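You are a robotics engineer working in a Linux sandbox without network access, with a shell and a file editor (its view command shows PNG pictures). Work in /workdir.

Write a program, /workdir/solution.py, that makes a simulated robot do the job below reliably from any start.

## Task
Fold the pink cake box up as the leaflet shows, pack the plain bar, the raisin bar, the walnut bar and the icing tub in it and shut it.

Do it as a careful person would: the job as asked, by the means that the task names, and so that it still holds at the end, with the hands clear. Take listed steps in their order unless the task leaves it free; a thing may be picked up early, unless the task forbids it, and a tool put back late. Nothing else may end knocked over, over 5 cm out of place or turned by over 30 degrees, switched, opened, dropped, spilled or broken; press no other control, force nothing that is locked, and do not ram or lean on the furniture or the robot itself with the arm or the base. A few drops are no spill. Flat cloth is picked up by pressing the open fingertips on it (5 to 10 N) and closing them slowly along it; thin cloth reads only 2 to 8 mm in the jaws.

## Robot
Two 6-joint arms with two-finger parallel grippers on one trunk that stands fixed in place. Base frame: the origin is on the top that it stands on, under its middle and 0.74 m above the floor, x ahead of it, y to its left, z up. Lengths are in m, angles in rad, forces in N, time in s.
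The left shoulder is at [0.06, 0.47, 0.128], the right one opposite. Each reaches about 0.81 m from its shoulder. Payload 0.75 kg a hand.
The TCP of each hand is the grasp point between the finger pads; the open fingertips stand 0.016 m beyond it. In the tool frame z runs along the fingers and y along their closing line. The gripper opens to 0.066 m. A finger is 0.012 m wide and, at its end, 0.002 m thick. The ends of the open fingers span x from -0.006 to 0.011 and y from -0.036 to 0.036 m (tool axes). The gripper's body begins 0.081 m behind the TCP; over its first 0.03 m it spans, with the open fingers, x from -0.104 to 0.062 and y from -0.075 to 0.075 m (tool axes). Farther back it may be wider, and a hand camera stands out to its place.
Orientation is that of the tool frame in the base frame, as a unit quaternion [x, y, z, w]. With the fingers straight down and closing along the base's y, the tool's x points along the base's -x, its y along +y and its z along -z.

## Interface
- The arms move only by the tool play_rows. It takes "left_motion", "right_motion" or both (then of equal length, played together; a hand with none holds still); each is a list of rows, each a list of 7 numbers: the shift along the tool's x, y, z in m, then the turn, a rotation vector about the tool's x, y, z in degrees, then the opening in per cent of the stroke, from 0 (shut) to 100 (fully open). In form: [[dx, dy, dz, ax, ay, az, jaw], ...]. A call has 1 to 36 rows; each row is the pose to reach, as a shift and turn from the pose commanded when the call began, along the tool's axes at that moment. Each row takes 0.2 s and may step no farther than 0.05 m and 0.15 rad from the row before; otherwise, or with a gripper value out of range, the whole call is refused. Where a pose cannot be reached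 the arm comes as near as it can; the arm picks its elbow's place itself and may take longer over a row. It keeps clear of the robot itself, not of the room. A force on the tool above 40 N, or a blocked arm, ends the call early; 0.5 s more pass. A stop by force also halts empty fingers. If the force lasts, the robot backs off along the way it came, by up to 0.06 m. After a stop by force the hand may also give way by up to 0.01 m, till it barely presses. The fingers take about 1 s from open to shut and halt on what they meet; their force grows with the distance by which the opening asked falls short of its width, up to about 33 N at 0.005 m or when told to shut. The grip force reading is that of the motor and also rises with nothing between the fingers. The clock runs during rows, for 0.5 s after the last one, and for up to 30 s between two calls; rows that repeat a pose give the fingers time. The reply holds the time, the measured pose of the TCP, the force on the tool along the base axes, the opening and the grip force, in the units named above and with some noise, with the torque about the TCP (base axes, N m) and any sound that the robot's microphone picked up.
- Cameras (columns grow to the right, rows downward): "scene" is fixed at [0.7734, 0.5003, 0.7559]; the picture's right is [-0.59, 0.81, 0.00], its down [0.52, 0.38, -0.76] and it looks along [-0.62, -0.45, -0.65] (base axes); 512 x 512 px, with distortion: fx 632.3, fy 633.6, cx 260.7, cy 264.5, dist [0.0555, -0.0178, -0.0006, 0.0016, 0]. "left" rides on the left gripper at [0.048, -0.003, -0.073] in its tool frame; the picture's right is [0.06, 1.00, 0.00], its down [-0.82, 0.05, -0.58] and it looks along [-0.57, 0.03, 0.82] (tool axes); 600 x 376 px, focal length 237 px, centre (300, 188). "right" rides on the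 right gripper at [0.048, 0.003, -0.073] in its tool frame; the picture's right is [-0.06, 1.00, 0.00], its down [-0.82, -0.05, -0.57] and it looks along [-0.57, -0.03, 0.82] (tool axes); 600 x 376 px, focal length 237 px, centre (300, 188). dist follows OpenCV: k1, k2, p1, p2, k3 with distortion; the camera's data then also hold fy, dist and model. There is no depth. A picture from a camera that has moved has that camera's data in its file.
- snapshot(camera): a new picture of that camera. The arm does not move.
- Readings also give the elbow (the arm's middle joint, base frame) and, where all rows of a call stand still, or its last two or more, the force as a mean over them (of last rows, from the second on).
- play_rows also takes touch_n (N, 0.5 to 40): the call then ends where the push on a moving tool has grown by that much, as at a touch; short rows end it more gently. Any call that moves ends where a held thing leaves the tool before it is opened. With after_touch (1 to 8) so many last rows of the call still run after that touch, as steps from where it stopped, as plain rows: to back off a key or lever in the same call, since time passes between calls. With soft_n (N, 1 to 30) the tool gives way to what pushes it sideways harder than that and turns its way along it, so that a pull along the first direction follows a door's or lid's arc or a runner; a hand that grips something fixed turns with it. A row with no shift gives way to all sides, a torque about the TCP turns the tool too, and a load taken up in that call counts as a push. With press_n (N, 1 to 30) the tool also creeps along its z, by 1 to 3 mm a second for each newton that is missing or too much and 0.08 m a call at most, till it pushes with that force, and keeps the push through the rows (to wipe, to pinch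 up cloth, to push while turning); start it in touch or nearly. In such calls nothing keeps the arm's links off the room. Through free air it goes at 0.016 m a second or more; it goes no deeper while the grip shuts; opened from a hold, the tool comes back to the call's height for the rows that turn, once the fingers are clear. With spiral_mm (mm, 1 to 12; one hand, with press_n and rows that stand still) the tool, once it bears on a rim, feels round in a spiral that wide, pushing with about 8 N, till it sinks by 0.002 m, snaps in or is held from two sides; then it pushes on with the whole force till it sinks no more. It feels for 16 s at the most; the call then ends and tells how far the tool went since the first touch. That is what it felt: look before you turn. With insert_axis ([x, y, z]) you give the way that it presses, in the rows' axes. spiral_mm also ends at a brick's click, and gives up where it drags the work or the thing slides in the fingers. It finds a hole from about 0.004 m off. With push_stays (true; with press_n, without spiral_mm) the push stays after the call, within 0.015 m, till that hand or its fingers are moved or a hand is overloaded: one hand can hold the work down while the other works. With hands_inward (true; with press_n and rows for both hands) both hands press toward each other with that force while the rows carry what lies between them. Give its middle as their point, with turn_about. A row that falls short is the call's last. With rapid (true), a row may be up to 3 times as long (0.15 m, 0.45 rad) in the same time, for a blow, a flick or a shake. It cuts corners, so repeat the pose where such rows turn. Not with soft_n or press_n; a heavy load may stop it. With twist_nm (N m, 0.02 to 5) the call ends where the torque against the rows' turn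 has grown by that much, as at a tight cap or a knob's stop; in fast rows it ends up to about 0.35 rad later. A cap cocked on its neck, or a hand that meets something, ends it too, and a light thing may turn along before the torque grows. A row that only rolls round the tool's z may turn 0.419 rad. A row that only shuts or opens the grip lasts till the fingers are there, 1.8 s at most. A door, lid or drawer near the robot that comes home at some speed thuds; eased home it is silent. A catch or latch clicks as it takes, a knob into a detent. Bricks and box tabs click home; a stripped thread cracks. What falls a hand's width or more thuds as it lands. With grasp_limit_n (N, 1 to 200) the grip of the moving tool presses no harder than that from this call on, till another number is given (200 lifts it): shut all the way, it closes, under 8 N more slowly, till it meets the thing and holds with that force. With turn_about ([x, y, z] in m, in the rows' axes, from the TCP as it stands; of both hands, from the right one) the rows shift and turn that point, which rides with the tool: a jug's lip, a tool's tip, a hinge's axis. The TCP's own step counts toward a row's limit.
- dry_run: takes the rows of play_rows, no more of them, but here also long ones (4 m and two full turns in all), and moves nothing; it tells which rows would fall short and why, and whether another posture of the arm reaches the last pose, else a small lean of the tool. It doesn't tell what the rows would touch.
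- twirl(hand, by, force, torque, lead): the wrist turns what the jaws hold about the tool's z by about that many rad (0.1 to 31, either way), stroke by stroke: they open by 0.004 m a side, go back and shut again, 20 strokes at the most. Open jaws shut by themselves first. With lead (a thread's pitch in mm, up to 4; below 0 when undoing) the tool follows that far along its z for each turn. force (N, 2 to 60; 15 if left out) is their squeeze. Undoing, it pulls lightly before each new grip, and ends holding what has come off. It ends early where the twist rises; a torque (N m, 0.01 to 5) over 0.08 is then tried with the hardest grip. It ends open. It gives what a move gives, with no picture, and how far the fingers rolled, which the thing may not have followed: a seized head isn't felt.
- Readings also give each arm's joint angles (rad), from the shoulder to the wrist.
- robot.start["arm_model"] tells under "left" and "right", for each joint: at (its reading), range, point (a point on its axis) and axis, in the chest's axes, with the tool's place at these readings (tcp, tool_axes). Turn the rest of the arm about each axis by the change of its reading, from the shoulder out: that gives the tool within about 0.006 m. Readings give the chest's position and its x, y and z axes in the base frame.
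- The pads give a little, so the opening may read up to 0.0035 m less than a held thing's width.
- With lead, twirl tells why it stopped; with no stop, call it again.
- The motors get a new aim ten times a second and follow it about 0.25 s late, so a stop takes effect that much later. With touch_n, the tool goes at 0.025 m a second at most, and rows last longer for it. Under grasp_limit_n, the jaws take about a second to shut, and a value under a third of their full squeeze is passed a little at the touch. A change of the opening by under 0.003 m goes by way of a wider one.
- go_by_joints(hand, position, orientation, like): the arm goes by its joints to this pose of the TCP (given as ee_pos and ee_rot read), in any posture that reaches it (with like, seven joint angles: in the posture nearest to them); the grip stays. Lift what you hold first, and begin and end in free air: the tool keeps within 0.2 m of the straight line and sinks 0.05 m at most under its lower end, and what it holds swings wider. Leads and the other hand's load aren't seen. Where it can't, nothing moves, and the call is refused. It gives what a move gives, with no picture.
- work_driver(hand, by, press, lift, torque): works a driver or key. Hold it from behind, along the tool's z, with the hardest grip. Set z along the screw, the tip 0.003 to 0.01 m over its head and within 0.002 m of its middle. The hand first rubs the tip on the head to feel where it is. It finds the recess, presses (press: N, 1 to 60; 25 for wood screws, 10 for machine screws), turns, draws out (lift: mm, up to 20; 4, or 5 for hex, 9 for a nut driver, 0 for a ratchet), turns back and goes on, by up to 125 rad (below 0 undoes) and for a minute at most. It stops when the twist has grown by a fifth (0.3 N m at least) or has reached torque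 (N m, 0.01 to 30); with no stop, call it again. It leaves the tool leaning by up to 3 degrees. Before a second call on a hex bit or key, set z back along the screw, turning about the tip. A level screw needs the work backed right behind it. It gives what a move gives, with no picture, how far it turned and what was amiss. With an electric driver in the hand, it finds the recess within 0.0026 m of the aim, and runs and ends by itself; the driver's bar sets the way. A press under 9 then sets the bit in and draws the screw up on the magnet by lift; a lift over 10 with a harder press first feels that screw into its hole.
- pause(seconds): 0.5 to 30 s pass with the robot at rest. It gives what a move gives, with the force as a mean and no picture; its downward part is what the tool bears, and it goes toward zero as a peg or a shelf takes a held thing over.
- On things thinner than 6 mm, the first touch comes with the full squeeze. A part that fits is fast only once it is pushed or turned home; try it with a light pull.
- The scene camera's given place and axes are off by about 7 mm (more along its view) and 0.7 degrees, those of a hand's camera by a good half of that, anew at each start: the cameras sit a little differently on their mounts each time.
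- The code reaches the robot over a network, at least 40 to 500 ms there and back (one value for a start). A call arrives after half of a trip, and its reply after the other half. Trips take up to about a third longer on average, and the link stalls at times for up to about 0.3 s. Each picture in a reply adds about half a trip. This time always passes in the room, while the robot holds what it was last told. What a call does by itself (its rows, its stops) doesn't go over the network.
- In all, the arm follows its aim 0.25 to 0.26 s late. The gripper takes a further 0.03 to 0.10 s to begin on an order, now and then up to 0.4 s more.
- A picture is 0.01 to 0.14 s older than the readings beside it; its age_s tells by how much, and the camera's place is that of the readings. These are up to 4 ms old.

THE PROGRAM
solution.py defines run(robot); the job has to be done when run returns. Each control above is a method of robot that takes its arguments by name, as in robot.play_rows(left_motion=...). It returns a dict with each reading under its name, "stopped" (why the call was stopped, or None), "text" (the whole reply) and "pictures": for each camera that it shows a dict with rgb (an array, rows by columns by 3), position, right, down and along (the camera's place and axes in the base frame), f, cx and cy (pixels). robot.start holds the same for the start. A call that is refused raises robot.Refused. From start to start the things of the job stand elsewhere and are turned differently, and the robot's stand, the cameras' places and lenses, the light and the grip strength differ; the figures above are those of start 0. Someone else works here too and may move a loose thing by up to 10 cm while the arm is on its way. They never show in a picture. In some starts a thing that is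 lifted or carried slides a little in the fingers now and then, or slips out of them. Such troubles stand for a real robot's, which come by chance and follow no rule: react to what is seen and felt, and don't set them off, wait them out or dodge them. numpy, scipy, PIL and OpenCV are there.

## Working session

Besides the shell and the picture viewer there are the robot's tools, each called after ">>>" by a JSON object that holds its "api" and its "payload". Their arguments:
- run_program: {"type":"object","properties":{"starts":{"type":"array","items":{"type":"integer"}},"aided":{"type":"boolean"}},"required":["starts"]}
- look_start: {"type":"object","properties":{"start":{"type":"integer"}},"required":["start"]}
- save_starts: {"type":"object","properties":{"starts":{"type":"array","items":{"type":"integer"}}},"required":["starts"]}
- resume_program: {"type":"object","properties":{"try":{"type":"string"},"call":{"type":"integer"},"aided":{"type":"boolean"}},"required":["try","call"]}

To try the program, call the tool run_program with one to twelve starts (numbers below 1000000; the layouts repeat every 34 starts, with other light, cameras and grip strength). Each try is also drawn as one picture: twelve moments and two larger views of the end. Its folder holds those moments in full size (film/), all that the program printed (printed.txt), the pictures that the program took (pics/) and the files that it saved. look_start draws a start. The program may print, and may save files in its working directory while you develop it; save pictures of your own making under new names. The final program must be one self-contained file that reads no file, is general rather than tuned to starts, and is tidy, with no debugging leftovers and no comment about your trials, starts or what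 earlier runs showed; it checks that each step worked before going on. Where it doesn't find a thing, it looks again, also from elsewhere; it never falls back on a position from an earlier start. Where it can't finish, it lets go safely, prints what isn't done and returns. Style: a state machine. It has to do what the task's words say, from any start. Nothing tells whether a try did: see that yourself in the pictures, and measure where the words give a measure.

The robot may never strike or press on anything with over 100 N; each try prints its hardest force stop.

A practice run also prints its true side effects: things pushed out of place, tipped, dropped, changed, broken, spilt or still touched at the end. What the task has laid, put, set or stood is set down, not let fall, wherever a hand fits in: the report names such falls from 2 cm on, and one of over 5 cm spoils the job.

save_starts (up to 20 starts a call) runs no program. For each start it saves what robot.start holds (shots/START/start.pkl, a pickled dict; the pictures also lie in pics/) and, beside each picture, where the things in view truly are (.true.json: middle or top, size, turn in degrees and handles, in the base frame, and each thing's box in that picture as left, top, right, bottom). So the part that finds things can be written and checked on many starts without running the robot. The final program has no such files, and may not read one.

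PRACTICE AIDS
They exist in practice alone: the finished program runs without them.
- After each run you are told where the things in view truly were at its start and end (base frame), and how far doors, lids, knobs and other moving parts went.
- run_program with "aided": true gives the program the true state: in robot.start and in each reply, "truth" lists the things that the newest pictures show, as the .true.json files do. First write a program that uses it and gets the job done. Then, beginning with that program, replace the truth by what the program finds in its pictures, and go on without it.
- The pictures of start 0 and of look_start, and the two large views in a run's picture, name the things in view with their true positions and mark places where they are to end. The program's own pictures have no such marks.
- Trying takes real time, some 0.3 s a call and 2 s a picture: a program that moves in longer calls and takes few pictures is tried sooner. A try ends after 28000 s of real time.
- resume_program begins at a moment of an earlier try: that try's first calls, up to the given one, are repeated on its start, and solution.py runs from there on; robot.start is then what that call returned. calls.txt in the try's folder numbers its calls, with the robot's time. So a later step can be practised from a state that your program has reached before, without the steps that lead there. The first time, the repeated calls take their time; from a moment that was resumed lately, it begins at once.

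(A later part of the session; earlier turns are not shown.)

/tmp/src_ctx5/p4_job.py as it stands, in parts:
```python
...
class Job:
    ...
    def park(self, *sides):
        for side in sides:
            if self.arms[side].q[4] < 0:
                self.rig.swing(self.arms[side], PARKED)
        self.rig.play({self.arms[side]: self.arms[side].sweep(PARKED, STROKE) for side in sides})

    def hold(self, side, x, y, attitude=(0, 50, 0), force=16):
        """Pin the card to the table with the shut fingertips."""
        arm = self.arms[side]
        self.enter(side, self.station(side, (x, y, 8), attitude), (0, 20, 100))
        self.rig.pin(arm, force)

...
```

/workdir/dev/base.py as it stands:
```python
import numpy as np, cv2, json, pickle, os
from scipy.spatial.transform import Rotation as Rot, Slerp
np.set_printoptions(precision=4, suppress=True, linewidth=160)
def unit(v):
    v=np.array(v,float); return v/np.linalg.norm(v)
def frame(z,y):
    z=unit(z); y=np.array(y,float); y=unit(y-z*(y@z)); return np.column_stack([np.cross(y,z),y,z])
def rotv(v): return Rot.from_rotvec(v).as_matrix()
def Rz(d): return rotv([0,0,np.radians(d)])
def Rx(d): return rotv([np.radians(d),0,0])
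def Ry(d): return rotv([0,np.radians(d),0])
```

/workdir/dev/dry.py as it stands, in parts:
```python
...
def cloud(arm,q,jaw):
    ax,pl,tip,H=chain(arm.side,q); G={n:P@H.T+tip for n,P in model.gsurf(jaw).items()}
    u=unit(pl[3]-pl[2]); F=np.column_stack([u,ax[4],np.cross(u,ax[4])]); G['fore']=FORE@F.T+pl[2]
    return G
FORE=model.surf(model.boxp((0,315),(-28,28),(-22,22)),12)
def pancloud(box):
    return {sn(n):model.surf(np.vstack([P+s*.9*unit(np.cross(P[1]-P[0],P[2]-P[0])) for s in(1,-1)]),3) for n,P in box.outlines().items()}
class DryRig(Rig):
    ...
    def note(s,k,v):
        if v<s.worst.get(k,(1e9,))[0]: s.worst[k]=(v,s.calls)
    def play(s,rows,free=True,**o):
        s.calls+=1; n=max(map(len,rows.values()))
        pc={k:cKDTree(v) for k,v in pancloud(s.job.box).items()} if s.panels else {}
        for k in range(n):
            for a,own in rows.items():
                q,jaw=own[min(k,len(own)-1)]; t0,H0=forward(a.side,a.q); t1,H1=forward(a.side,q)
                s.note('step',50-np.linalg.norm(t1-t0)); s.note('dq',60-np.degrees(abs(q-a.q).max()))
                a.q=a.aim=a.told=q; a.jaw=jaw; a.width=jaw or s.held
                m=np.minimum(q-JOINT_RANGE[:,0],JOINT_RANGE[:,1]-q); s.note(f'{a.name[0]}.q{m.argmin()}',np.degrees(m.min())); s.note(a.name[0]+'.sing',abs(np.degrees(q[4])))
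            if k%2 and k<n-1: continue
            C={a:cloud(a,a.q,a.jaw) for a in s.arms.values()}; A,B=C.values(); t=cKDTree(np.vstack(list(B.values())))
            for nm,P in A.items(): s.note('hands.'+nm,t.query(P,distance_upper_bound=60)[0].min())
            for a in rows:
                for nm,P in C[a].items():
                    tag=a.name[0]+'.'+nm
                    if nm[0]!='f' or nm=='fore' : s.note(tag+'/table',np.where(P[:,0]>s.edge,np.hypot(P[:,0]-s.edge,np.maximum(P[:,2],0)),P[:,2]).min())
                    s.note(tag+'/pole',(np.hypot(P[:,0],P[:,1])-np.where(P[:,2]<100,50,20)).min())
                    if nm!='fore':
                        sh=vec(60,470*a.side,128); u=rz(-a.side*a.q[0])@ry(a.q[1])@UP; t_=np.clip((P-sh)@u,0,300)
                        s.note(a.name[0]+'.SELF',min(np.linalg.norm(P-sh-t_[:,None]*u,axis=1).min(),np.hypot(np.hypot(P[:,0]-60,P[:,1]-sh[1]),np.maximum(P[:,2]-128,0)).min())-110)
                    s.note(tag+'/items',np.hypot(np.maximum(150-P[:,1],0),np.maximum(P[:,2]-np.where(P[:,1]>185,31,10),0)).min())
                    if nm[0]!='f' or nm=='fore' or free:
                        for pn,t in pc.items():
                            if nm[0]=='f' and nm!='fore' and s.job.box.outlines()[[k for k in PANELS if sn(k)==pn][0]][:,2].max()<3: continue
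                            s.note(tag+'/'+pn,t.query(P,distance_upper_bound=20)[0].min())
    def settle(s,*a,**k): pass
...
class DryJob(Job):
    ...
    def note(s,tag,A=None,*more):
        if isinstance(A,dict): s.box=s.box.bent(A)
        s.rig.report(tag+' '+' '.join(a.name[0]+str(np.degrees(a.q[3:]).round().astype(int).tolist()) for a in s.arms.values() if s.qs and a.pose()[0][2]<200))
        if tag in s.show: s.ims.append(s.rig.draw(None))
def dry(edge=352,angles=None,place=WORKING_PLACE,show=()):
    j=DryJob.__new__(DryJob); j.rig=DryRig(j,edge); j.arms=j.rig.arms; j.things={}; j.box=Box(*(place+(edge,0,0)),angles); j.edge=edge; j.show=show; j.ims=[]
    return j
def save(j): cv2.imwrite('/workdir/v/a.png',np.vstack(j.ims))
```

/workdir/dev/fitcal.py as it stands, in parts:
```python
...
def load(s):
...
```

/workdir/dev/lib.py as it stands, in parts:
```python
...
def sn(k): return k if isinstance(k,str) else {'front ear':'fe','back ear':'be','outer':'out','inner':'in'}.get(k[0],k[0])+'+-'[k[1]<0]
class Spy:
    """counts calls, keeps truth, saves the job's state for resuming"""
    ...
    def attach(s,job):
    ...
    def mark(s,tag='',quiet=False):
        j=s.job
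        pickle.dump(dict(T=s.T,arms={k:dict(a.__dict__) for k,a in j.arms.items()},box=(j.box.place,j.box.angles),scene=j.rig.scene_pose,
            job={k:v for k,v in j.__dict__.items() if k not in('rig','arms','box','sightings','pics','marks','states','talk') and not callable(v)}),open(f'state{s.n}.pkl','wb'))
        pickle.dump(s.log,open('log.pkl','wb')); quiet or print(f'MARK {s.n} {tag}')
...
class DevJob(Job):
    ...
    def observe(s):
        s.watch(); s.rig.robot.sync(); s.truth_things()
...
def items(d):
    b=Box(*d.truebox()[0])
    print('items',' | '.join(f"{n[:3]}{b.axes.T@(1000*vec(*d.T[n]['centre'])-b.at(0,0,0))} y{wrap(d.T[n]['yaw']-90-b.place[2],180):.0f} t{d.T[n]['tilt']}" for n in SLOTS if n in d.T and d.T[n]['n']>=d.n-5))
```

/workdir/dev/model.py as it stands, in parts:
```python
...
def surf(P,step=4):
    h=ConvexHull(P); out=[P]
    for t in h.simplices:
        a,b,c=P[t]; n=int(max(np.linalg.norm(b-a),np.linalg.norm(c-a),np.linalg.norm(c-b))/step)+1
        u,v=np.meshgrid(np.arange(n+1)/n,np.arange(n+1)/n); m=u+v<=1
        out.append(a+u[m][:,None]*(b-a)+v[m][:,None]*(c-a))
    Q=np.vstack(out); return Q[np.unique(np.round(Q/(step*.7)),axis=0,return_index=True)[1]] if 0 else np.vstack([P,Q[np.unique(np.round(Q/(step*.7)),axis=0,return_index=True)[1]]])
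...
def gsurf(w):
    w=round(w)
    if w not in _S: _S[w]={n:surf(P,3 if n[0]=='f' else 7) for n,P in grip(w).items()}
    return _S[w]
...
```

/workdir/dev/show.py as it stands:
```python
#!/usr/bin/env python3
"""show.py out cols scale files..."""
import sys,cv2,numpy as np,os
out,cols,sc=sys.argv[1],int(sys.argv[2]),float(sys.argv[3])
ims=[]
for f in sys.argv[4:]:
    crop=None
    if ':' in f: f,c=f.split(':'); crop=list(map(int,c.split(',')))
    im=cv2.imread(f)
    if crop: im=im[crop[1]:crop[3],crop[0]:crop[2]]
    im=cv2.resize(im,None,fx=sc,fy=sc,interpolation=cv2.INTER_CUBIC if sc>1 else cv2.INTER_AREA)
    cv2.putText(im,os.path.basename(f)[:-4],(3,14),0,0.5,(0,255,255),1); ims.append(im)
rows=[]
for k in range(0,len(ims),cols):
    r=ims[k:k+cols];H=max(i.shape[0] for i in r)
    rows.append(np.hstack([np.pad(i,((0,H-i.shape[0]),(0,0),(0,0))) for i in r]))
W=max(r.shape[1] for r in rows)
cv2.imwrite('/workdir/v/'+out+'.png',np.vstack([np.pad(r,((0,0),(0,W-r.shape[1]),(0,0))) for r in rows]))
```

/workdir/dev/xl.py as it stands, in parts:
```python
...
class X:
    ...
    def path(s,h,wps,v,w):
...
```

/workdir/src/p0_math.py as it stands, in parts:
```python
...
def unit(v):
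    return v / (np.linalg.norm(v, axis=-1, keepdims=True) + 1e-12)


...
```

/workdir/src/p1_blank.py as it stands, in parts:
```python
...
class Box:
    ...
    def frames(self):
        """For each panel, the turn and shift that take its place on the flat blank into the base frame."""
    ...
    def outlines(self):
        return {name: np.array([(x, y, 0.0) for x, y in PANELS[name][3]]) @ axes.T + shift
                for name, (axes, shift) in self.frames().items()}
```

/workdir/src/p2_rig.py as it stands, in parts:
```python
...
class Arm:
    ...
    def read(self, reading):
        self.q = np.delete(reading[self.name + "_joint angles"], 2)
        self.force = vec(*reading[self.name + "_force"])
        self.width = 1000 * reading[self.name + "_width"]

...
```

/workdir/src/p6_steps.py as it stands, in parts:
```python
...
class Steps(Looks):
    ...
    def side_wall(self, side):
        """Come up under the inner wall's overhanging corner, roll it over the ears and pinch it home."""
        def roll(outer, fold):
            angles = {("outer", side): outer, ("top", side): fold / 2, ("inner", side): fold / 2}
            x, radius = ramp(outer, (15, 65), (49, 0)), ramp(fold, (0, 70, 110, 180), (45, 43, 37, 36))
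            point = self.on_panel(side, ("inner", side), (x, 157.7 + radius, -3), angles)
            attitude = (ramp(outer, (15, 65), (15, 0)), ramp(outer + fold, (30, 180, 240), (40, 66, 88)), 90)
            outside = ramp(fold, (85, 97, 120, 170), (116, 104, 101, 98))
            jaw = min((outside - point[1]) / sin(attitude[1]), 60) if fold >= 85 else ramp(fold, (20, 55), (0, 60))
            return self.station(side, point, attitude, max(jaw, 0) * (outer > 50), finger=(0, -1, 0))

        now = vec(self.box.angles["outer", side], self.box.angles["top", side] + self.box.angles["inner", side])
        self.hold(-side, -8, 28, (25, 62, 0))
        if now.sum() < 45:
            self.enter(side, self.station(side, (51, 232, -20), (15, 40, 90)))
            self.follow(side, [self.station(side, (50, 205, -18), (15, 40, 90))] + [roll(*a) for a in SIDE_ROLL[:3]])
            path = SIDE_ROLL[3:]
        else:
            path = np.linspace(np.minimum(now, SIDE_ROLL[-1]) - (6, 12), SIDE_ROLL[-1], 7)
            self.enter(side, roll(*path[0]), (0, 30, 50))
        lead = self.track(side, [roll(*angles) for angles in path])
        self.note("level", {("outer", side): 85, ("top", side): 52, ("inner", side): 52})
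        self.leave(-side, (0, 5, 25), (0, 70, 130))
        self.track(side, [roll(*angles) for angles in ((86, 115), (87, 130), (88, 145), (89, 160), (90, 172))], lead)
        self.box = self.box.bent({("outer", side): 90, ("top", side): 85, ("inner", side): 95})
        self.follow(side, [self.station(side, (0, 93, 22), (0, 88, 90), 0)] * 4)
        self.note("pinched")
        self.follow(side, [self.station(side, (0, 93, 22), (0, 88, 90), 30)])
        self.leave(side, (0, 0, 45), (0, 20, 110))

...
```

```bash
sleep 200; cat /tmp/bash_jobs.1000/639b32415a2f/stdout /tmp/bash_jobs.1000/639b32415a2f/stderr; cat /tmp/bash_jobs.1000/639b32415a2f/rc; sed -n 1,200p /workdir/dev/model.py | grep -n "def \|cache" 
```

```text
EDGE 305
seesaw  
held  r.sing=0@4 r.rail/table=10@6
gripped  r.rail/table=11@10
overbent  
BACK_WALL  r.f+/lid=7@17 r.f+/wing-=3@17
  watch  r.sing=1@19
gripped  r.sing=2@25
overbent  
BACK_WALL  r.f+/lid=7@34 r.f+/wing-=3@34
  watch  r.sing=1@36
DRAG  r.rail/wing-=1@45
  watch  
overbent  l.rail/wing+=7@52 hands.d405=20@61
FRONT_WALL  r.f+/front=9@65 r.f-/front=10@65 l.rail/wing+=7@66
  watch  
swept  
swept  r.SELF=9@81 r.f+/fe-=1@80 r.f-/front=10@80 r.f-/fe-=11@80
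EARS  r.f-/be-=0@89
  watch  
swept  r.f+/be-=11@95
swept  l.f+/front=10@104 l.f+/fe+=11@104 l.f-/fe+=1@104
EARS  l.f+/be+=0@113 r.f+/be-=11@114
  watch  
level  l.f-/be+=11@119 hands.rail=18@132
pinched  hands.rail=18@133 l.f-/be+=11@133
SIDE_WALL  r.f-/fe-=12@141 r.f-/be-=12@141 r.f-/out-=11@141
  watch  
level  r.f+/be-=11@146 r.f+/out-=4@146 r.f+/top-=0@146 r.f+/in-=1@146 r.f-/top-=10@146 r.f-/in-=9@146 r.cam/out-=9@146 r.cam/top-=10@146 r.cam/in-=12@146 l.f+/items=0@148 l.f-/items=0@148 l.rail/items=0@148 l.cam/items=0@148 l.d405/items=0@148 l.mount/items=8@148 l.motor/items=8@148 hands.d405=18@159
pinched  hands.d405=18@160 r.f+/be-=11@160 r.f+/out-=4@160 r.f+/top-=0@160 r.f+/in-=1@160 r.f-/top-=10@160 r.f-/in-=9@160 r.cam/out-=9@160 r.cam/top-=10@160 r.cam/in-=12@160
SIDE_WALL  l.f+/fe+=12@168 l.f+/be+=12@168 l.f+/out+=11@168
  watch  
SLIDE_TRAY  l.f+/out+=12@177 l.f-/top+=12@177 l.f-/in+=11@177
  watch  
gripped  
let go  r.rail/tuck=9@186
pinched  r.f+/wing-=10@188 r.rail/tuck=8@197
WING  
  watch  
gripped  
let go  l.rail/tuck=9@209
pinched  l.f-/wing+=10@211 l.rail/tuck=8@220
WING  
  watch  
pinched  l.f-/lid=8@230 l.f-/tuck=9@230 l.f-/wing+=9@230 l.rail/tuck=1@231
WING  
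  watch  
seek  
gripped  l.f+/items=0@249 l.f-/items=0@249
low  l.f+/items=0@251 l.f-/items=0@251
open  l.f-/back=9@256 l.f-/lid=9@256
PACK  l.f-/back=10@258 l.f-/lid=12@258
  watch  
seek  
gripped  l.f+/items=0@266 l.f-/items=0@266
low  l.f+/items=0@268 l.f-/items=0@268
open  l.f-/back=9@273 l.f-/lid=9@273
PACK  l.f-/back=10@275
  watch  
seek  
gripped  l.SELF=-2@283 l.f+/items=0@283 l.f-/items=0@283
low  l.SELF=-2@285 l.f+/items=0@285 l.f-/items=0@285
open  l.f+/front=5@290
PACK  l.f+/front=7@291
  watch  
seek  
gripped  l.SELF=-20@299 l.f+/items=0@299 l.f-/items=0@299
low  l.SELF=-20@301 l.f+/items=0@301 l.f-/items=0@301
open  l.f+/fe+=5@306 l.f+/out+=6@306 l.f+/top+=2@306 l.f+/in+=1@306
PACK  l.f+/fe+=8@307 l.f+/out+=8@307 l.f+/top+=4@307 l.f+/in+=4@307
  watch  
gripped  r.sing=1@312
half  
rolled  l.rail/pole=-2@317 l.f+/back=1@318 l.f+/lid=4@318 l.f-/back=0@318 l.f-/lid=0@318 l.cam/lid=9@318
CREASE  r.f+/tuck=8@321 l.f+/back=1@322 l.f+/lid=4@322 l.f-/back=0@322 l.f-/lid=1@322 l.rail/pole=10@322
  watch  r.sing=2@323
lowered  l.rail/pole=-2@328 l.f+/back=1@329 l.f+/lid=4@329 l.f-/back=0@329 l.f-/lid=1@329 r.f+/lid=8@331 r.f-/tuck=8@331 r.cam/tuck=0@334 r.rail/tuck=10@334
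entering  r.cam/tuck=1@341 r.rail/tuck=10@342
in  
down  
squared  
SHUT  r.f+/lid=1@352 r.f-/front=0@352 r.f-/tuck=1@352 l.f+/back=1@353 l.f+/lid=6@353 l.f-/back=0@353 l.f-/lid=2@353 l.rail/pole=10@353
  watch  
EDGE 352
seesaw  
held  r.sing=1@4 r.rail/table=10@6
gripped  r.rail/table=11@10
overbent  
BACK_WALL  r.f+/lid=7@17 r.f+/wing-=3@17
  watch  r.sing=1@19
gripped  r.sing=2@25
overbent  
BACK_WALL  r.f+/lid=7@34 r.f+/wing-=3@34
  watch  r.sing=1@36
DRAG  r.rail/wing-=1@45
  watch  
overbent  l.rail/wing+=7@52 r.q1=11@54 hands.d405=20@62
FRONT_WALL  r.f+/front=9@65 r.f-/front=10@65 l.rail/wing+=7@66
  watch  
swept  
swept  r.f+/fe-=1@80 r.f-/front=10@80 r.f-/fe-=11@80
EARS  r.f-/be-=1@89
  watch  
swept  r.f+/be-=11@95
swept  l.f+/front=10@104 l.f+/fe+=11@104 l.f-/fe+=1@104
EARS  l.f+/be+=1@113 r.f+/be-=11@114
  watch  
level  l.f-/be+=11@119 hands.rail=18@132
pinched  hands.rail=18@133 l.f-/be+=11@133
SIDE_WALL  r.f-/fe-=12@141 r.f-/be-=12@141 r.f-/out-=11@141
  watch  
level  r.f+/be-=11@146 r.f+/out-=4@146 r.f+/top-=0@146 r.f+/in-=1@146 r.f-/top-=10@146 r.f-/in-=9@146 r.cam/out-=9@146 r.cam/top-=10@146 r.cam/in-=12@146 l.f+/items=0@148 l.f-/items=0@148 l.rail/items=0@148 l.cam/items=0@148 l.d405/items=0@148 l.mount/items=8@148 l.motor/items=8@148 hands.d405=18@159
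pinched  hands.d405=18@160 r.f+/be-=11@160 r.f+/out-=4@160 r.f+/top-=0@160 r.f+/in-=1@160 r.f-/top-=10@160 r.f-/in-=9@160 r.cam/out-=9@160 r.cam/top-=10@160 r.cam/in-=12@160
SIDE_WALL  l.f+/fe+=12@168 l.f+/be+=12@168 l.f+/out+=11@168
  watch  
SLIDE_TRAY  l.f+/out+=12@177 l.f-/top+=12@177 l.f-/in+=11@177
  watch  

real	10m14.111s
user	9m35.819s
sys	0m4.071s
0
5:def mir(P): return [(x,-y) for x,y in P][::-1]
22:def poses(A):
29:def panels(A):
31:def boxp(x,y,z): return np.array([(a,b,c) for a in x for b in y for c in z],float)
32:def grip(w):
46:def surf(P,step=4):
54:def gsurf(w):
58:def armparts(h,tip,R,w,c,B,dense=True):
66:def pansurf(A,names=None):
72:def gaps(G,H,lim=15):
80:def polegap(G,c,B):
83:def draw(A,hands,view,c=None,B=None,size=420,sc=1.0,mid=(0,0,60)):
89:    def face(P,col):
105:def tool(yaw,pitch,roll=0):
```

```bash
cd /workdir && sed -n 28,57p dev/model.py && python3 - <<'E'
p='/workdir/dev/dry.py'; s=open(p).read()
s=s.replace('''def pancloud(box):
    return {sn(n):model.surf(np.vstack([P+s*.9*unit(np.cross(P[1]-P[0],P[2]-P[0])) for s in(1,-1)]),3) for n,P in box.outlines().items()}''','''FLAT={n:model.surf(np.vstack([P-UP+s*.9*UP for s in(1,-1)]),3) for n,P in Box(0,0,0).outlines().items()}
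def pancloud(box):
    return {sn(n):FLAT[n]@a.T+t for n,(a,t) in box.frames().items()}''')
s=s.replace("model.gsurf(jaw)","model.gsurf(round(jaw/3)*3)")
s=s.replace("        for k in range(n):\n","        low={sn(k):P[:,2].max()<3 for k,P in s.job.box.outlines().items()}\n        for k in range(n):\n")
s=s.replace("s.job.box.outlines()[[k for k in PANELS if sn(k)==pn][0]][:,2].max()<3","low[pn]")
s=s.replace("                        for pn,t in pc.items():\n","                        for pn,t in pc.items():\n                            if (P.min(0)>t.maxes+20).any() or (P.max(0)<t.mins-20).any(): continue\n")
open(p,'w').write(s)
E
cat > dev/t.py <<'E'
from dry import *
A={'back':85,'lid':-28,'front':90,**{(k,s):88 for k in('front ear','back ear') for s in SIDES},('outer',-1):90,('top',-1):85,('inner',-1):95}
j=dry(305,A,show=('a',))
j.hold(RIGHT,-8,28,(25,62,0)); j.note('a'); save(j)
E
cd dev; time python3 t.py
```

```text
    return T
def panels(A):
    T=poses(A); return {n:np.array([(*p,0.) for p in PAN[n][3]])@T[n][0].T+T[n][1] for n in PAN}
def boxp(x,y,z): return np.array([(a,b,c) for a in x for b in y for c in z],float)
def grip(w):
    """convex parts in the tool frame, origin at the fingertips"""
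    P={}
    for n,s in(('f+',1),('f-',-1)):
        pts=[]
        for z,x0,x1,y0,y1 in((0,-4,7,0,1.5),(-20,-9.5,12.5,0.5,10),(-45,-16,19,2,19),(-72,-24,30,3,25),(-97,-18,22,3,24)):
            pts+=[(x,s*(w/2+y),z) for x in(x0,x1) for y in(y0,y1)]
        P[n]=np.array(pts,float)
    P['rail']=boxp((-24,26),(-75,75),(-128,-95))
    P['cam']=boxp((26,62),(-12,12),(-113,-92))
    P['d405']=boxp((-115,-60),(-23,23),(-160,-106))
    P['mount']=boxp((-60,-20),(-15,15),(-150,-110))
    P['motor']=boxp((-32,32),(-30,30),(-235,-128))
    return P
def surf(P,step=4):
    h=ConvexHull(P); out=[P]
    for t in h.simplices:
        a,b,c=P[t]; n=int(max(np.linalg.norm(b-a),np.linalg.norm(c-a),np.linalg.norm(c-b))/step)+1
        u,v=np.meshgrid(np.arange(n+1)/n,np.arange(n+1)/n); m=u+v<=1
        out.append(a+u[m][:,None]*(b-a)+v[m][:,None]*(c-a))
    Q=np.vstack(out); return Q[np.unique(np.round(Q/(step*.7)),axis=0,return_index=True)[1]] if 0 else np.vstack([P,Q[np.unique(np.round(Q/(step*.7)),axis=0,return_index=True)[1]]])
_S={}
def gsurf(w):
    w=round(w)
    if w not in _S: _S[w]={n:surf(P,3 if n[0]=='f' else 7) for n,P in grip(w).items()}
    return _S[w]
a  r.f+/be-=11@2 r.f+/out-=2@2 r.f+/top-=0@2 r.f+/in-=1@2 r.f-/top-=10@2 r.f-/in-=10@2 r.cam/out-=10@2 r.cam/top-=11@2 r.cam/in-=11@2
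real	0m5.575s
user	0m3.570s
sys	0m0.394s
```

```bash
cd /workdir && sed -i 's/self.hold(-side, -8, 28, (25, 62, 0))/self.hold(-side, -8, 24, (10, 64, 90))/' src/p6_steps.py && cat > dev/t.py <<'E'
from dry import *
A={'back':85,'lid':-28,'front':90,**{(k,s):88 for k in('front ear','back ear') for s in SIDES}}
for e in(305,352):
  j=dry(e,A,show=('a',)); j.qs=True
  for s in SIDES: j.side_wall(s); j.park(); j.note('done')
E
cd dev; time python3 t.py
```

```text
level r[22, 41, 31] l[22, 45, 41] 
pinched r[2, 52, 51] l[20, 59, 42] 
done  r.f-/fe-=12@24
level r[36, 35, 11] l[12, 49, 56] r.f-/top-=10@27 r.f-/in-=10@27 l.f+/items=0@29 l.f-/items=0@29 l.rail/items=0@29 l.cam/items=0@29 l.d405/items=0@29 l.mount/items=8@29 l.motor/items=8@29
pinched r[26, 59, 19] l[1, 70, 65] r.f-/top-=10@41 r.f-/in-=10@41
done  l.f+/fe+=12@49
level r[22, 45, 25] l[22, 50, 37] 
pinched r[2, 55, 45] l[21, 63, 38] 
done  r.f-/fe-=12@24
level r[35, 40, 8] l[14, 53, 51] r.f-/top-=10@27 r.f-/in-=10@27 l.f+/items=0@29 l.f-/items=0@29 l.rail/items=0@29 l.cam/items=0@29 l.d405/items=0@29 l.mount/items=8@29 l.motor/items=8@29
pinched r[27, 62, 14] l[1, 74, 60] r.f-/top-=10@41 r.f-/in-=10@41
done  l.f+/fe+=12@49
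real	0m15.374s
user	0m14.784s
sys	0m0.234s
```

```bash
cd /workdir && cat >> dev/lib.py <<'E'
def whole(robot,resume=None,cls=None,**opts):
    """runs the machine; prints go to out.txt, only a digest to the reply"""
    import traceback,contextlib
    with open('out.txt','w',buffering=1) as f, contextlib.redirect_stdout(f):
        d=Spy(robot,resume); j=d.attach((cls or DevJob)(d)); j.__dict__.update(opts); t0=time.time()
        try:
            if resume: j.observe()
            j.run(); end='DONE'
        except Exception as e: end='FAILED '+repr(e); traceback.print_exc(file=f)
        d.mark('end')
    print(end,j.state,{k:v for k,v in j.attempts.items() if v>1},f'real {time.time()-t0:.0f}s')
E
cat > solution.py <<'E'
import sys; sys.path.insert(0,'/workdir/dev')
from lib import *
def run(robot): whole(robot,talk=True)
E
```

```text
(no output)
```

>>> {"api": "run_program", "payload": {"starts": [1,7,29], "aided": true}}

```text
start 1: the program ran to its end; ended at 796 s after 348 calls; force stops 1, the hardest at 42 N; side effects: none; picture: runs/043_start1/film.png
truly, at the start (base frame, m): pink cake box middle [0.206, -0.042, 0.001], turned 68.0 degrees; plain bar middle [0.257, 0.269, 0.02], turned 87.0 degrees; pink cake box inside top [0.202, -0.04, 0.002], turned 68.0 degrees; raisin bar middle [0.187, 0.289, 0.02], turned 79.0 degrees; walnut bar middle [0.114, 0.284, 0.02], turned 88.0 degrees; icing tub middle [0.046, 0.296, 0.021], turned 84.0 degrees; pink cake box left front ear middle [0.241, -0.186, 0.001], turned to -0.0 degrees (shut 90.0, open 0.0); small cutting board middle [0.153, 0.285, 0.005], turned 84.0 degrees; pink cake box left inner wall middle [0.135, -0.213, 0.001], turned to 0.0 degrees (shut 90.0, open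 0.0); pink cake box left wall top middle [0.147, -0.185, 0.001], turned to 0.0 degrees (shut 90.0, open 0.0); pink cake box left outer wall middle [0.158, -0.157, 0.001], turned to 0.0 degrees (shut 90.0, open 0.0)
truly, at the end (base frame, m): pink cake box middle [0.467, -0.035, -0.656], turned 136.0 degrees; plain bar middle [0.257, 0.269, 0.02], turned 87.0 degrees; raisin bar middle [0.187, 0.289, 0.02], turned 79.0 degrees; walnut bar middle [0.114, 0.284, 0.02], turned 88.0 degrees; icing tub middle [0.046, 0.296, 0.021], turned 84.0 degrees; small cutting board middle [0.153, 0.285, 0.005], turned 84.0 degrees
truly, parts that move: pink cake box left front ear turns from 90 (shut) to 0 (open) degrees: -0 at the start, -44.2 to 159.3 on the way, 131.9 at the end; pink cake box left inner wall turns from 90 (shut) to 0 (open) degrees: 0 at the start, 0 to 123.6 on the way, 68.9 at the end; pink cake box left wall top turns from 90 (shut) to 0 (open) degrees: 0 at the start, 0 to 51.1 on the way, 23.5 at the end; pink cake box left outer wall turns from 90 (shut) to 0 (open) degrees: 0 at the start, -0.4 to 99.5 on the way, 99 at the end; pink cake box right inner wall turns from 90 (shut) to 0 (open) degrees: 0 at the start, 0 to 0.7 on the way, 0.7 at the end; pink cake box right wall top turns from 90 (shut) to 0 (open) degrees: 0 at the start, 0 to 0.6 on the way, 0.5 at the end; pink cake box front wall turns from 90 (shut) to 0 (open) degrees: 0 at the start, -0.9 to 153.7 on the way, 78.7 at the end; pink cake box left back ear turns from 90 (shut) to 0 (open) degrees: 0 at the start, -41.7 to 156.7 on the way, 144.9 at the end
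FAILED Failed('could not roll the right wall') side walls {'line the box up for the back wall': 2, 'line the box up for the front wall': 2, 'roll the right wall': 4} real 1798s

start 7: the program ran to its end; ended at 795 s after 371 calls; force stops 3, the hardest at 41 N; side effects: none; picture: runs/043_start7/film.png
truly, at the start (base frame, m): pink cake box middle [0.229, -0.129, 0.001], turned 77.0 degrees; plain bar middle [0.249, 0.244, 0.02], turned 80.0 degrees; pink cake box inside top [0.225, -0.128, 0.002], turned 77.0 degrees; raisin bar middle [0.182, 0.272, 0.02], turned 72.0 degrees; walnut bar middle [0.109, 0.276, 0.02], turned 81.0 degrees; icing tub middle [0.043, 0.297, 0.021], turned 77.0 degrees; pink cake box right wall top middle [0.264, 0.023, 0.001], turned to 0.0 degrees (shut 90.0, open 0.0); pink cake box right outer wall middle [0.257, -0.007, 0.001], turned to 0.0 degrees (shut 90.0, open 0.0); pink cake box right inner wall middle [0.271, 0.052, 0.001], turned to 0.0 degrees (shut 90.0, open 0.0); pink cake box right front ear middle [0.342, -0.031, 0.001], turned to -0.0 degrees (shut 90.0, open 0.0); pink cake box right back ear middle [0.17, 0.009, 0.001], turned to 0.0 degrees (shut 90.0, open 0.0); pink cake box front wall middle [0.316, -0.149, 0.001], turned to 0.0 degrees (shut 90.0, open 0.0); pink cake box back wall middle [0.141, -0.108, 0.001], turned to -0.0 degrees (shut 90.0, open 0.0); pink cake box right lid wing middle [0.078, 0.018, 0.001], turned to 0.0 degrees (shut 90.0, open 0.0); pink cake box lid middle [0.055, -0.088, 0.001], turned to 0.0 degrees (shut 90.0, open 0.0); pink cake box left outer wall middle [0.201, -0.25, 0.001], turned to 0.0 degrees (shut 90.0, open 0.0)
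truly, at the end (base frame, m): pink cake box middle [0.32, -0.059, 0.001], turned 92.0 degrees; plain bar middle [0.249, 0.244, 0.02], turned 80.0 degrees; pink cake box inside top [0.316, -0.059, 0.002], turned 92.0 degrees; raisin bar middle [0.182, 0.272, 0.02], turned 72.0 degrees; walnut bar middle [0.109, 0.276, 0.02], turned 81.0 degrees; icing tub middle [0.043, 0.297, 0.021], turned 77.0 degrees; pink cake box left lid wing middle [0.209, -0.171, 0.099], turned to 1.1 degrees (shut 90.0, open 0.0); pink cake box left wall top middle [0.324, -0.19, 0.048], turned to 26.3 degrees (shut 90.0, open 0.0); pink cake box left inner wall middle [0.323, -0.167, 0.066], turned to 68.6 degrees (shut 90.0, open 0.0); small cutting board middle [0.148, 0.272, 0.005], turned 77.0 degrees; pink cake box left outer wall middle [0.323, -0.172, 0.024], turned to 51.6 degrees (shut 90.0, open 0.0); pink cake box left back ear middle [0.286, -0.155, 0.031], turned to 86.3 degrees (shut 90.0, open 0.0); pink cake box left front ear middle [0.357, -0.151, 0.029], turned to 89.8 degrees (shut 90.0, open 0.0); pink cake box tuck flap middle [0.144, -0.063, 0.153], turned to -0.0 degrees (shut 90.0, open 0.0); pink cake box lid middle [0.208, -0.062, 0.097], turned to -42.7 degrees (shut 90.0, open 0.0); pink cake box right inner wall middle [0.315, 0.127, 0.001], turned to 0.4 degrees (shut 90.0, open 0.0)
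truly, parts that move: pink cake box right wall top turns from 90 (shut) to 0 (open) degrees: 0 at the start, 0 to 0.7 on the way, 0.4 at the end; pink cake box right outer wall turns from 90 (shut) to 0 (open) degrees: 0 at the start, 0 to 2.1 on the way, 0 at the end; pink cake box right inner wall turns from 90 (shut) to 0 (open) degrees: 0 at the start, 0 to 0.5 on the way, 0.4 at the end; pink cake box right front ear turns from 90 (shut) to 0 (open) degrees: -0 at the start, -38.7 to 155.1 on the way, 88.1 at the end; pink cake box right back ear turns from 90 (shut) to 0 (open) degrees: 0 at the start, -27.1 to 156.9 on the way, 88.3 at the end; pink cake box front wall turns from 90 (shut) to 0 (open) degrees: 0 at the start, -0.9 to 152.5 on the way, 88.4 at the end; pink cake box back wall turns from 90 (shut) to 0 (open) degrees: -0 at the start, -1.2 to 154.5 on the way, 83.7 at the end; pink cake box right lid wing turns from 90 (shut) to 0 (open) degrees: 0 at the start, 0 to 0.6 on the way, 0.5 at the end
FAILED Failed('could not roll the right wall') side walls {'line the box up for the back wall': 2, 'roll the right wall': 4} real 1846s

start 29: the program ran to its end; ended at 927 s after 427 calls; force stops 0; side effects: none; picture: runs/043_start29/film.png
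truly, at the start (base frame, m): pink cake box middle [0.231, -0.125, 0.001], turned 67.0 degrees; plain bar middle [0.229, 0.218, 0.02], turned 67.0 degrees; pink cake box inside top [0.227, -0.123, 0.002], turned 67.0 degrees; raisin bar middle [0.17, 0.261, 0.02], turned 59.0 degrees; walnut bar middle [0.1, 0.282, 0.02], turned 68.0 degrees; icing tub middle [0.041, 0.317, 0.021], turned 64.0 degrees; pink cake box right wall top middle [0.293, 0.018, 0.001], turned to 0.0 degrees (shut 90.0, open 0.0); pink cake box right outer wall middle [0.28, -0.011, 0.001], turned to 0.0 degrees (shut 90.0, open 0.0); pink cake box right inner wall middle [0.305, 0.046, 0.001], turned to 0.0 degrees (shut 90.0, open 0.0); pink cake box right back ear middle [0.198, 0.021, 0.001], turned to 0.0 degrees (shut 90.0, open 0.0); pink cake box right front ear middle [0.36, -0.049, 0.001], turned to -0.0 degrees (shut 90.0, open 0.0); pink cake box back wall middle [0.149, -0.089, 0.001], turned to -0.0 degrees (shut 90.0, open 0.0); pink cake box right lid wing middle [0.109, 0.047, 0.001], turned to 0.0 degrees (shut 90.0, open 0.0); pink cake box front wall middle [0.313, -0.16, 0.001], turned to 0.0 degrees (shut 90.0, open 0.0); pink cake box lid middle [0.068, -0.054, 0.001], turned to 0.0 degrees (shut 90.0, open 0.0); small cutting board middle [0.138, 0.269, 0.005], turned 64.0 degrees
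truly, at the end (base frame, m): pink cake box middle [0.412, -0.092, -0.652], turned 114.0 degrees; plain bar middle [0.229, 0.218, 0.02], turned 67.0 degrees; pink cake box inside top [0.415, -0.09, -0.651], turned 114.0 degrees; raisin bar middle [0.17, 0.261, 0.02], turned 59.0 degrees; walnut bar middle [0.1, 0.282, 0.02], turned 68.0 degrees; icing tub middle [0.041, 0.317, 0.021], turned 64.0 degrees; small cutting board middle [0.138, 0.269, 0.005], turned 64.0 degrees
truly, parts that move: pink cake box right wall top turns from 90 (shut) to 0 (open) degrees: 0 at the start, 0 to 0.5 on the way, 0.4 at the end; pink cake box right outer wall turns from 90 (shut) to 0 (open) degrees: 0 at the start, 0 to 1.8 on the way, 0.1 at the end; pink cake box right inner wall turns from 90 (shut) to 0 (open) degrees: 0 at the start, 0 to 0.3 on the way, 0.2 at the end; pink cake box right back ear turns from 90 (shut) to 0 (open) degrees: 0 at the start, -30.3 to 152.3 on the way, 86.3 at the end; pink cake box right front ear turns from 90 (shut) to 0 (open) degrees: -0 at the start, -27.7 to 157 on the way, 88 at the end; pink cake box back wall turns from 90 (shut) to 0 (open) degrees: -0 at the start, -2.1 to 155.6 on the way, 80.7 at the end; pink cake box right lid wing turns from 90 (shut) to 0 (open) degrees: 0 at the start, 0 to 0 on the way, 0 at the end; pink cake box front wall turns from 90 (shut) to 0 (open) degrees: 0 at the start, -1.5 to 150.1 on the way, 82.7 at the end
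FAILED Failed('could not roll the right wall') side walls {'line the box up for the back wall': 3, 'fold the back wall': 2, 'roll the right wall': 4} real 2035s
```

```bash
cd /workdir; ls runs | tail -4; for r in $(ls -d runs/* | tail -3); do echo $r; grep -E "^==|Trying|STOP|SHORT|SOUND|items|Error|gauge" $r/out.txt | cut -c1-220; done
```

```text
042_start12
043_start1
043_start29
043_start7
runs/043_start1
gauge [-4.2  6.8  0.2]
== line the box up for the back wall 1 t=152 [63]  box[ 294. -100.   20.] 
== line the box up for the back wall 2 t=197 [84]  box[303. -99.  25.] 
== fold the back wall 1 t=299 [121]  box[302. -87.  17.] be-=-22 back=83 lid=-40
== line the box up for the front wall 1 t=346 [141]  box[321. -93.   3.] be-=-22 back=82 lid=-41
== line the box up for the front wall 2 t=391 [161]  box[325. -92.   2.] be-=-22 back=82 lid=-41 be+=-26
== fold the front wall 1 t=461 [186]  box[322. -95.   0.] fe-=-22 be-=-22 back=82 fe+=-22 lid=-41
== fold the right ears 1 t=536 [221]  box[320. -96.  -1.] fe-=89 be-=90 back=82 fe+=-22 lid=-42
== fold the left ears 1 t=612 [256]  box[ 325. -100.   -1.] fe-=88 be-=90 back=75 fe+=90 lid=-44 be+=88
== roll the right wall 1 t=676 [291]  box[ 367. -119.   -7.] tilt44 z43 fe-=89 in-=68 top-=24 out-=53 front=83 be-=88 back=78 fe+=90 lid=-44 be+=87
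  STOP[311] stopped in row 1 (right hand): the force on the tool passed its limit at 42 N (the readings are from after the
Trying to roll the right wall: stopped in row 1 (right hand): the force on the tool passed its limit at 42 N (the readings are from after the stop); the commanded pose is now the measured one
  SOUND[312] heard thud
== roll the right wall 2 t=734 [321]  box[467. -35.  46.] tilt159 z-656 
Trying to roll the right wall: a pose is out of reach
== roll the right wall 3 t=765 [334]  box[467. -35.  46.] tilt159 z-656 
Trying to roll the right wall: a pose is out of reach
== roll the right wall 4 t=796 [348]  box[467. -35.  46.] tilt159 z-656 
runs/043_start29
gauge [ 4.2  0.9 -0.4]
== line the box up for the back wall 1 t=147 [65]  box[ 289. -101.   20.] 
== line the box up for the back wall 2 t=185 [81]  box[303. -99.  25.] 
== fold the back wall 1 t=285 [121]  box[313. -82.  20.] back=81 lid=-40 be-=-18
== line the box up for the back wall 3 t=329 [141]  box[303. -95.  24.] back=80 lid=-41 be-=-18
== fold the back wall 2 t=414 [172]  box[303. -96.  25.] back=85 lid=-31 be-=-19
== line the box up for the front wall 1 t=456 [190]  box[322. -94.  -2.] be+=-29 back=83 lid=-34 be-=-19
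== fold the front wall 1 t=525 [217]  box[320. -97.  -3.] be+=-29 fe+=-13 back=82 lid=-34 fe-=-13 be-=-19
== fold the right ears 1 t=594 [249]  box[320. -98.  -4.] be+=-29 fe+=-13 back=85 lid=-34 fe-=90 be-=87
== fold the left ears 1 t=663 [282]  box[ 324. -101.   -4.] be+=87 fe+=89 back=75 lid=-37 fe-=89 be-=87
== line the box up for the side walls 1 t=704 [301]  box[326. -92.   0.] be+=87 fe+=89 back=75 lid=-37 fe-=89 be-=87
  SOUND[328] heard thud
== roll the right wall 1 t=768 [333]  box[412. -92.  24.] tilt152 z-652 
== roll the right wall 2 t=818 [361]  box[412. -92.  24.] tilt152 z-652 
== roll the right wall 3 t=872 [394]  box[412. -92.  24.] tilt152 z-652 
== roll the right wall 4 t=927 [427]  box[412. -92.  24.] tilt152 z-652 
runs/043_start7
gauge [ 4.4 -0.5 -0.4]
== line the box up for the back wall 1 t=147 [64]  box[ 286. -105.   16.] 
== line the box up for the back wall 2 t=188 [83]  box[ 299. -104.   23.] 
== fold the back wall 1 t=286 [121]  box[303. -96.  20.] back=84 lid=-37 be-=-22
== line the box up for the front wall 1 t=332 [142]  box[319. -89.   1.] be+=-27 back=82 lid=-40 be-=-22
== fold the front wall 1 t=401 [170]  box[317. -92.  -1.] fe+=-19 back=82 lid=-40 fe-=-19 be-=-22
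== fold the right ears 1 t=472 [205]  box[316. -93.  -2.] fe+=-19 be+=-26 back=83 lid=-42 fe-=90 be-=88
== fold the left ears 1 t=540 [236]  box[319. -96.  -2.] fe+=89 be+=89 back=71 lid=-43 fe-=90 be-=88
== line the box up for the side walls 1 t=580 [255]  box[322. -93.  -1.] fe+=89 be+=89 back=71 lid=-43 fe-=90 be-=88
== roll the right wall 1 t=647 [288]  box[319. -68.   1.] fe+=88 be+=88 lid=-43 out-=52 fe-=89 in-=68 top-=17 be-=88
  STOP[306] stopped in row 1 (right hand): the force on the tool passed its limit at 41 N (the readings are from after the
Trying to roll the right wall: stopped in row 1 (right hand): the force on the tool passed its limit at 41 N (the readings are from after the stop); the commanded pose is now the measured one
== roll the right wall 2 t=699 [316]  box[320. -68.   1.] fe+=88 be+=88 lid=-43 out-=52 fe-=89 in-=69 top-=26 be-=88
  STOP[331] stopped in row 2 (right hand): the force on the tool passed its limit at 41 N (the readings are from after the
Trying to roll the right wall: stopped in row 2 (right hand): the force on the tool passed its limit at 41 N (the readings are from after the stop); the commanded pose is now the measured one
== roll the right wall 3 t=744 [341]  box[319. -63.   1.] fe+=88 be+=88 lid=-43 out-=51 fe-=90 in-=68 top-=26 be-=88
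  STOP[361] stopped in row 1 (right hand): the force on the tool passed its limit at 40 N (the readings are from after the
Trying to roll the right wall: stopped in row 1 (right hand): the force on the tool passed its limit at 40 N (the readings are from after the stop); the commanded pose is now the measured one
== roll the right wall 4 t=795 [371]  box[320. -59.   2.] fe+=88 be+=88 lid=-43 out-=52 fe-=90 in-=69 top-=26 be-=86
```

```bash
cd /workdir
python3 - <<'E'
import pickle,os,glob,numpy as np
L=pickle.load(open('runs/043_start7/log.pkl','rb'))
S=[]
for e in L:
    if e[1]=='snapshot':
        f=glob.glob(f'runs/043_start7/{e[0]:03d}_*.png')[0]; S.append((e[0],os.path.getmtime(f),e[2].get('clock')))
t=0; rows=[]
clock={e[0]:e[2].get('clock') for e in L}
def ck(n):
    while clock.get(n) is None: n-=1
    return clock[n]
A=np.array([(ck(b[0])-ck(a[0]),b[0]-a[0]-1,1,b[1]-a[1]) for a,b in zip(S[1:],S[2:])])
print(np.linalg.lstsq(A[:,:3],A[:,3],rcond=None)[0],A.sum(0))
print(np.round(A[[i for i in range(len(A)) if A[i,0]>20]],0).T)
E
awk '/left ears 1/{f=1} f' runs/043_start7/out.txt | head -24 | cut -c1-170; echo; awk '/right ears 1/{f=1} f' runs/043_start1/out.txt | head -20| cut -c1-170
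```

```text
[ 2.975837   -1.41430994 -1.25292247] [ 782.8         311.           55.         1820.72407651]
[[ 46.  37.  38.  56.  42.  65.  67.  63.  36.  63.  47.  41.  47.]
 [ 18.  15.  18.  15.  17.  24.  31.  27.  15.  29.  24.  21.  26.]
 [  1.   1.   1.   1.   1.   1.   1.   1.   1.   1.   1.   1.   1.]
 [118.  79.  87. 152.  96. 154. 166. 150.  72. 151. 102.  82. 102.]]
== fold the left ears 1 t=540 [236]  box[319. -96.  -2.] fe+=89 be+=89 back=71 lid=-43 fe-=90 be-=88
== line the box up for the side walls 1 t=580 [255]  box[322. -93.  -1.] fe+=89 be+=89 back=71 lid=-43 fe-=90 be-=88
[273]   level box[322. -93.  -1.] fe+=89 be+=89 front=88 back=72 out-=90 fe-=90 in-=80 top-=15 be-=92
[273]     r tip[ -0.7 -79.3  51.2] F[-1.  -3.   3.4] w46
[273]     l tip[-8.4 26.3  0.2] F[-0.5 -0.4 16.4] w0
[280]   pinched box[322. -92.  -1.] be+=89 front=88 back=79 out-=90 fe-=90 in-=122 top-=38 be-=90
[280]     r tip[  2.8 -89.4  33.4] F[-2.2 -3.6 11.2] w14
[280]     l tip[ -7.3  99.  137.8] F[ 1.9 -2.7 -0.5] w0
== roll the right wall 1 t=647 [288]  box[319. -68.   1.] fe+=88 be+=88 lid=-43 out-=52 fe-=89 in-=68 top-=17 be-=88
[302]   level box[320. -68.   1.] fe+=88 be+=88 front=88 back=87 out-=73 fe-=89 in-=73 top-=40 be-=125
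[302]     r tip[  1.6 -71.7  69.1] F[-5.5 -2.8 31.1] w45
[302]     l tip[-7.9 24.2  0.6] F[-1.1  1.  16.1] w0
  STOP[306] stopped in row 1 (right hand): the force on the tool passed its limit at 41 N (the readings are from after the
Trying to roll the right wall: stopped in row 1 (right hand): the force on the tool passed its limit at 41 N (the readings are from after the stop); the commanded pose is
== roll the right wall 2 t=699 [316]  box[320. -68.   1.] fe+=88 be+=88 lid=-43 out-=52 fe-=89 in-=69 top-=26 be-=88
  STOP[331] stopped in row 2 (right hand): the force on the tool passed its limit at 41 N (the readings are from after the
Trying to roll the right wall: stopped in row 2 (right hand): the force on the tool passed its limit at 41 N (the readings are from after the stop); the commanded pose is
== roll the right wall 3 t=744 [341]  box[319. -63.   1.] fe+=88 be+=88 lid=-43 out-=51 fe-=90 in-=68 top-=26 be-=88
[358]   level box[320. -63.   1.] fe+=88 be+=88 front=88 back=85 out-=63 fe-=91 in-=77 top-=38 be-=111
[358]     r tip[  0.  -75.3  67.9] F[-13.3 -11.6  35.8] w45
[358]     l tip[-8.1 24.2 -0. ] F[-0.1  1.2 17. ] w0
  STOP[361] stopped in row 1 (right hand): the force on the tool passed its limit at 40 N (the readings are from after the
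Trying to roll the right wall: stopped in row 1 (right hand): the force on the tool passed its limit at 40 N (the readings are from after the stop); the commanded pose is
== roll the right wall 4 t=795 [371]  box[320. -59.   2.] fe+=88 be+=88 lid=-43 out-=52 fe-=90 in-=69 top-=26 be-=86

== fold the right ears 1 t=536 [221]  box[320. -96.  -1.] fe-=89 be-=90 back=82 fe+=-22 lid=-42
[234]   swept box[321. -96.  -1.] fe-=89 front=85 be-=90 back=82 fe+=156
[234]     r tip[ -7.2 -24.7   5.6] F[ 0.5 -2.1 16.4] w0
[234]     l tip[55.7 64.7 24.1] F[-2.8  2.8  1.1] w16
[246]   swept box[ 325. -100.   -1.] fe-=88 front=84 be-=90 back=77 fe+=90 be+=152
[246]     r tip[ -3.7 -27.1   5.9] F[ 1.  -2.3 17.3] w0
[246]     l tip[-60.   70.9  23.7] F[-1.7  3.5  1.2] w25
== fold the left ears 1 t=612 [256]  box[ 325. -100.   -1.] fe-=88 be-=90 back=75 fe+=90 lid=-44 be+=88
[276]   level box[ 325. -101.   -1.] fe-=114 in-=60 top-=35 out-=93 front=84 be-=100 back=76 fe+=90 be+=88
[276]     r tip[  0.9 -80.9  50.8] F[-1.5 -1.9  2.7] w46
[276]     l tip[-8.8 22.5 -0.1] F[ 0.2  1.  15.1] w0
[283]   pinched box[ 321. -104.   -2.] tilt0 z2 fe-=90 in-=124 top-=51 out-=90 front=83 be-=90 back=80 be+=88
[283]     r tip[ -1.6 -95.2  22.1] F[-0.6 -0.7 -0.6] w8
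[283]     l tip[-10.7  92.1 147.3] F[ 2.5 -2.6  0.2] w0
== roll the right wall 1 t=676 [291]  box[ 367. -119.   -7.] tilt44 z43 fe-=89 in-=68 top-=24 out-=53 front=83 be-=88 back=78 fe+=90 lid=-44 be+=87
[306]   level box[ 386. -125.   -6.] tilt25 z-14 in-=68 top-=24 out-=99 front=79 be-=144 back=71 fe+=88 be+=87
[306]     r tip[  1.  -78.9  53.7] F[-5.2 -0.3 17.3] w48
[306]     l tip[-2.8 26.5 -3.6] F[ 5.9 -5.2 14.6] w0
  STOP[311] stopped in row 1 (right hand): the force on the tool passed its limit at 42 N (the readings are from after the
Trying to roll the right wall: stopped in row 1 (right hand): the force on the tool passed its limit at 42 N (the readings are from after the stop); the commanded pose is
```

```bash
cd /workdir && ls runs/043_start7/*.png | tr '\n' ' ' | sed 's#runs/043_start7/##g'; python3 dev/show.py a 3 0.8 runs/043_start7/{251_scene,253_right,254_left,284_scene,286_right,287_left}.png
```

```text
002_scene.png 004_right.png 006_right.png 008_right.png 010_right.png 012_right.png 014_right.png 016_right.png 018_right.png 021_left.png 023_left.png 025_left.png 027_left.png 029_left.png 031_left.png 033_left.png 035_left.png 038_scene.png 040_right.png 041_left.png 060_scene.png 062_right.png 063_left.png 079_scene.png 081_right.png 082_left.png 101_scene.png 117_scene.png 119_right.png 120_left.png 138_scene.png 140_right.png 141_left.png 166_scene.png 168_right.png 169_left.png 201_scene.png 203_right.png 204_left.png 232_scene.png 234_right.png 235_left.png 251_scene.png 253_right.png 254_left.png 284_scene.png 286_right.png 287_left.png 312_scene.png 314_right.png 315_left.png 337_scene.png 339_right.png 340_left.png 367_scene.png 369_right.png 370_left.png film.png 
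```

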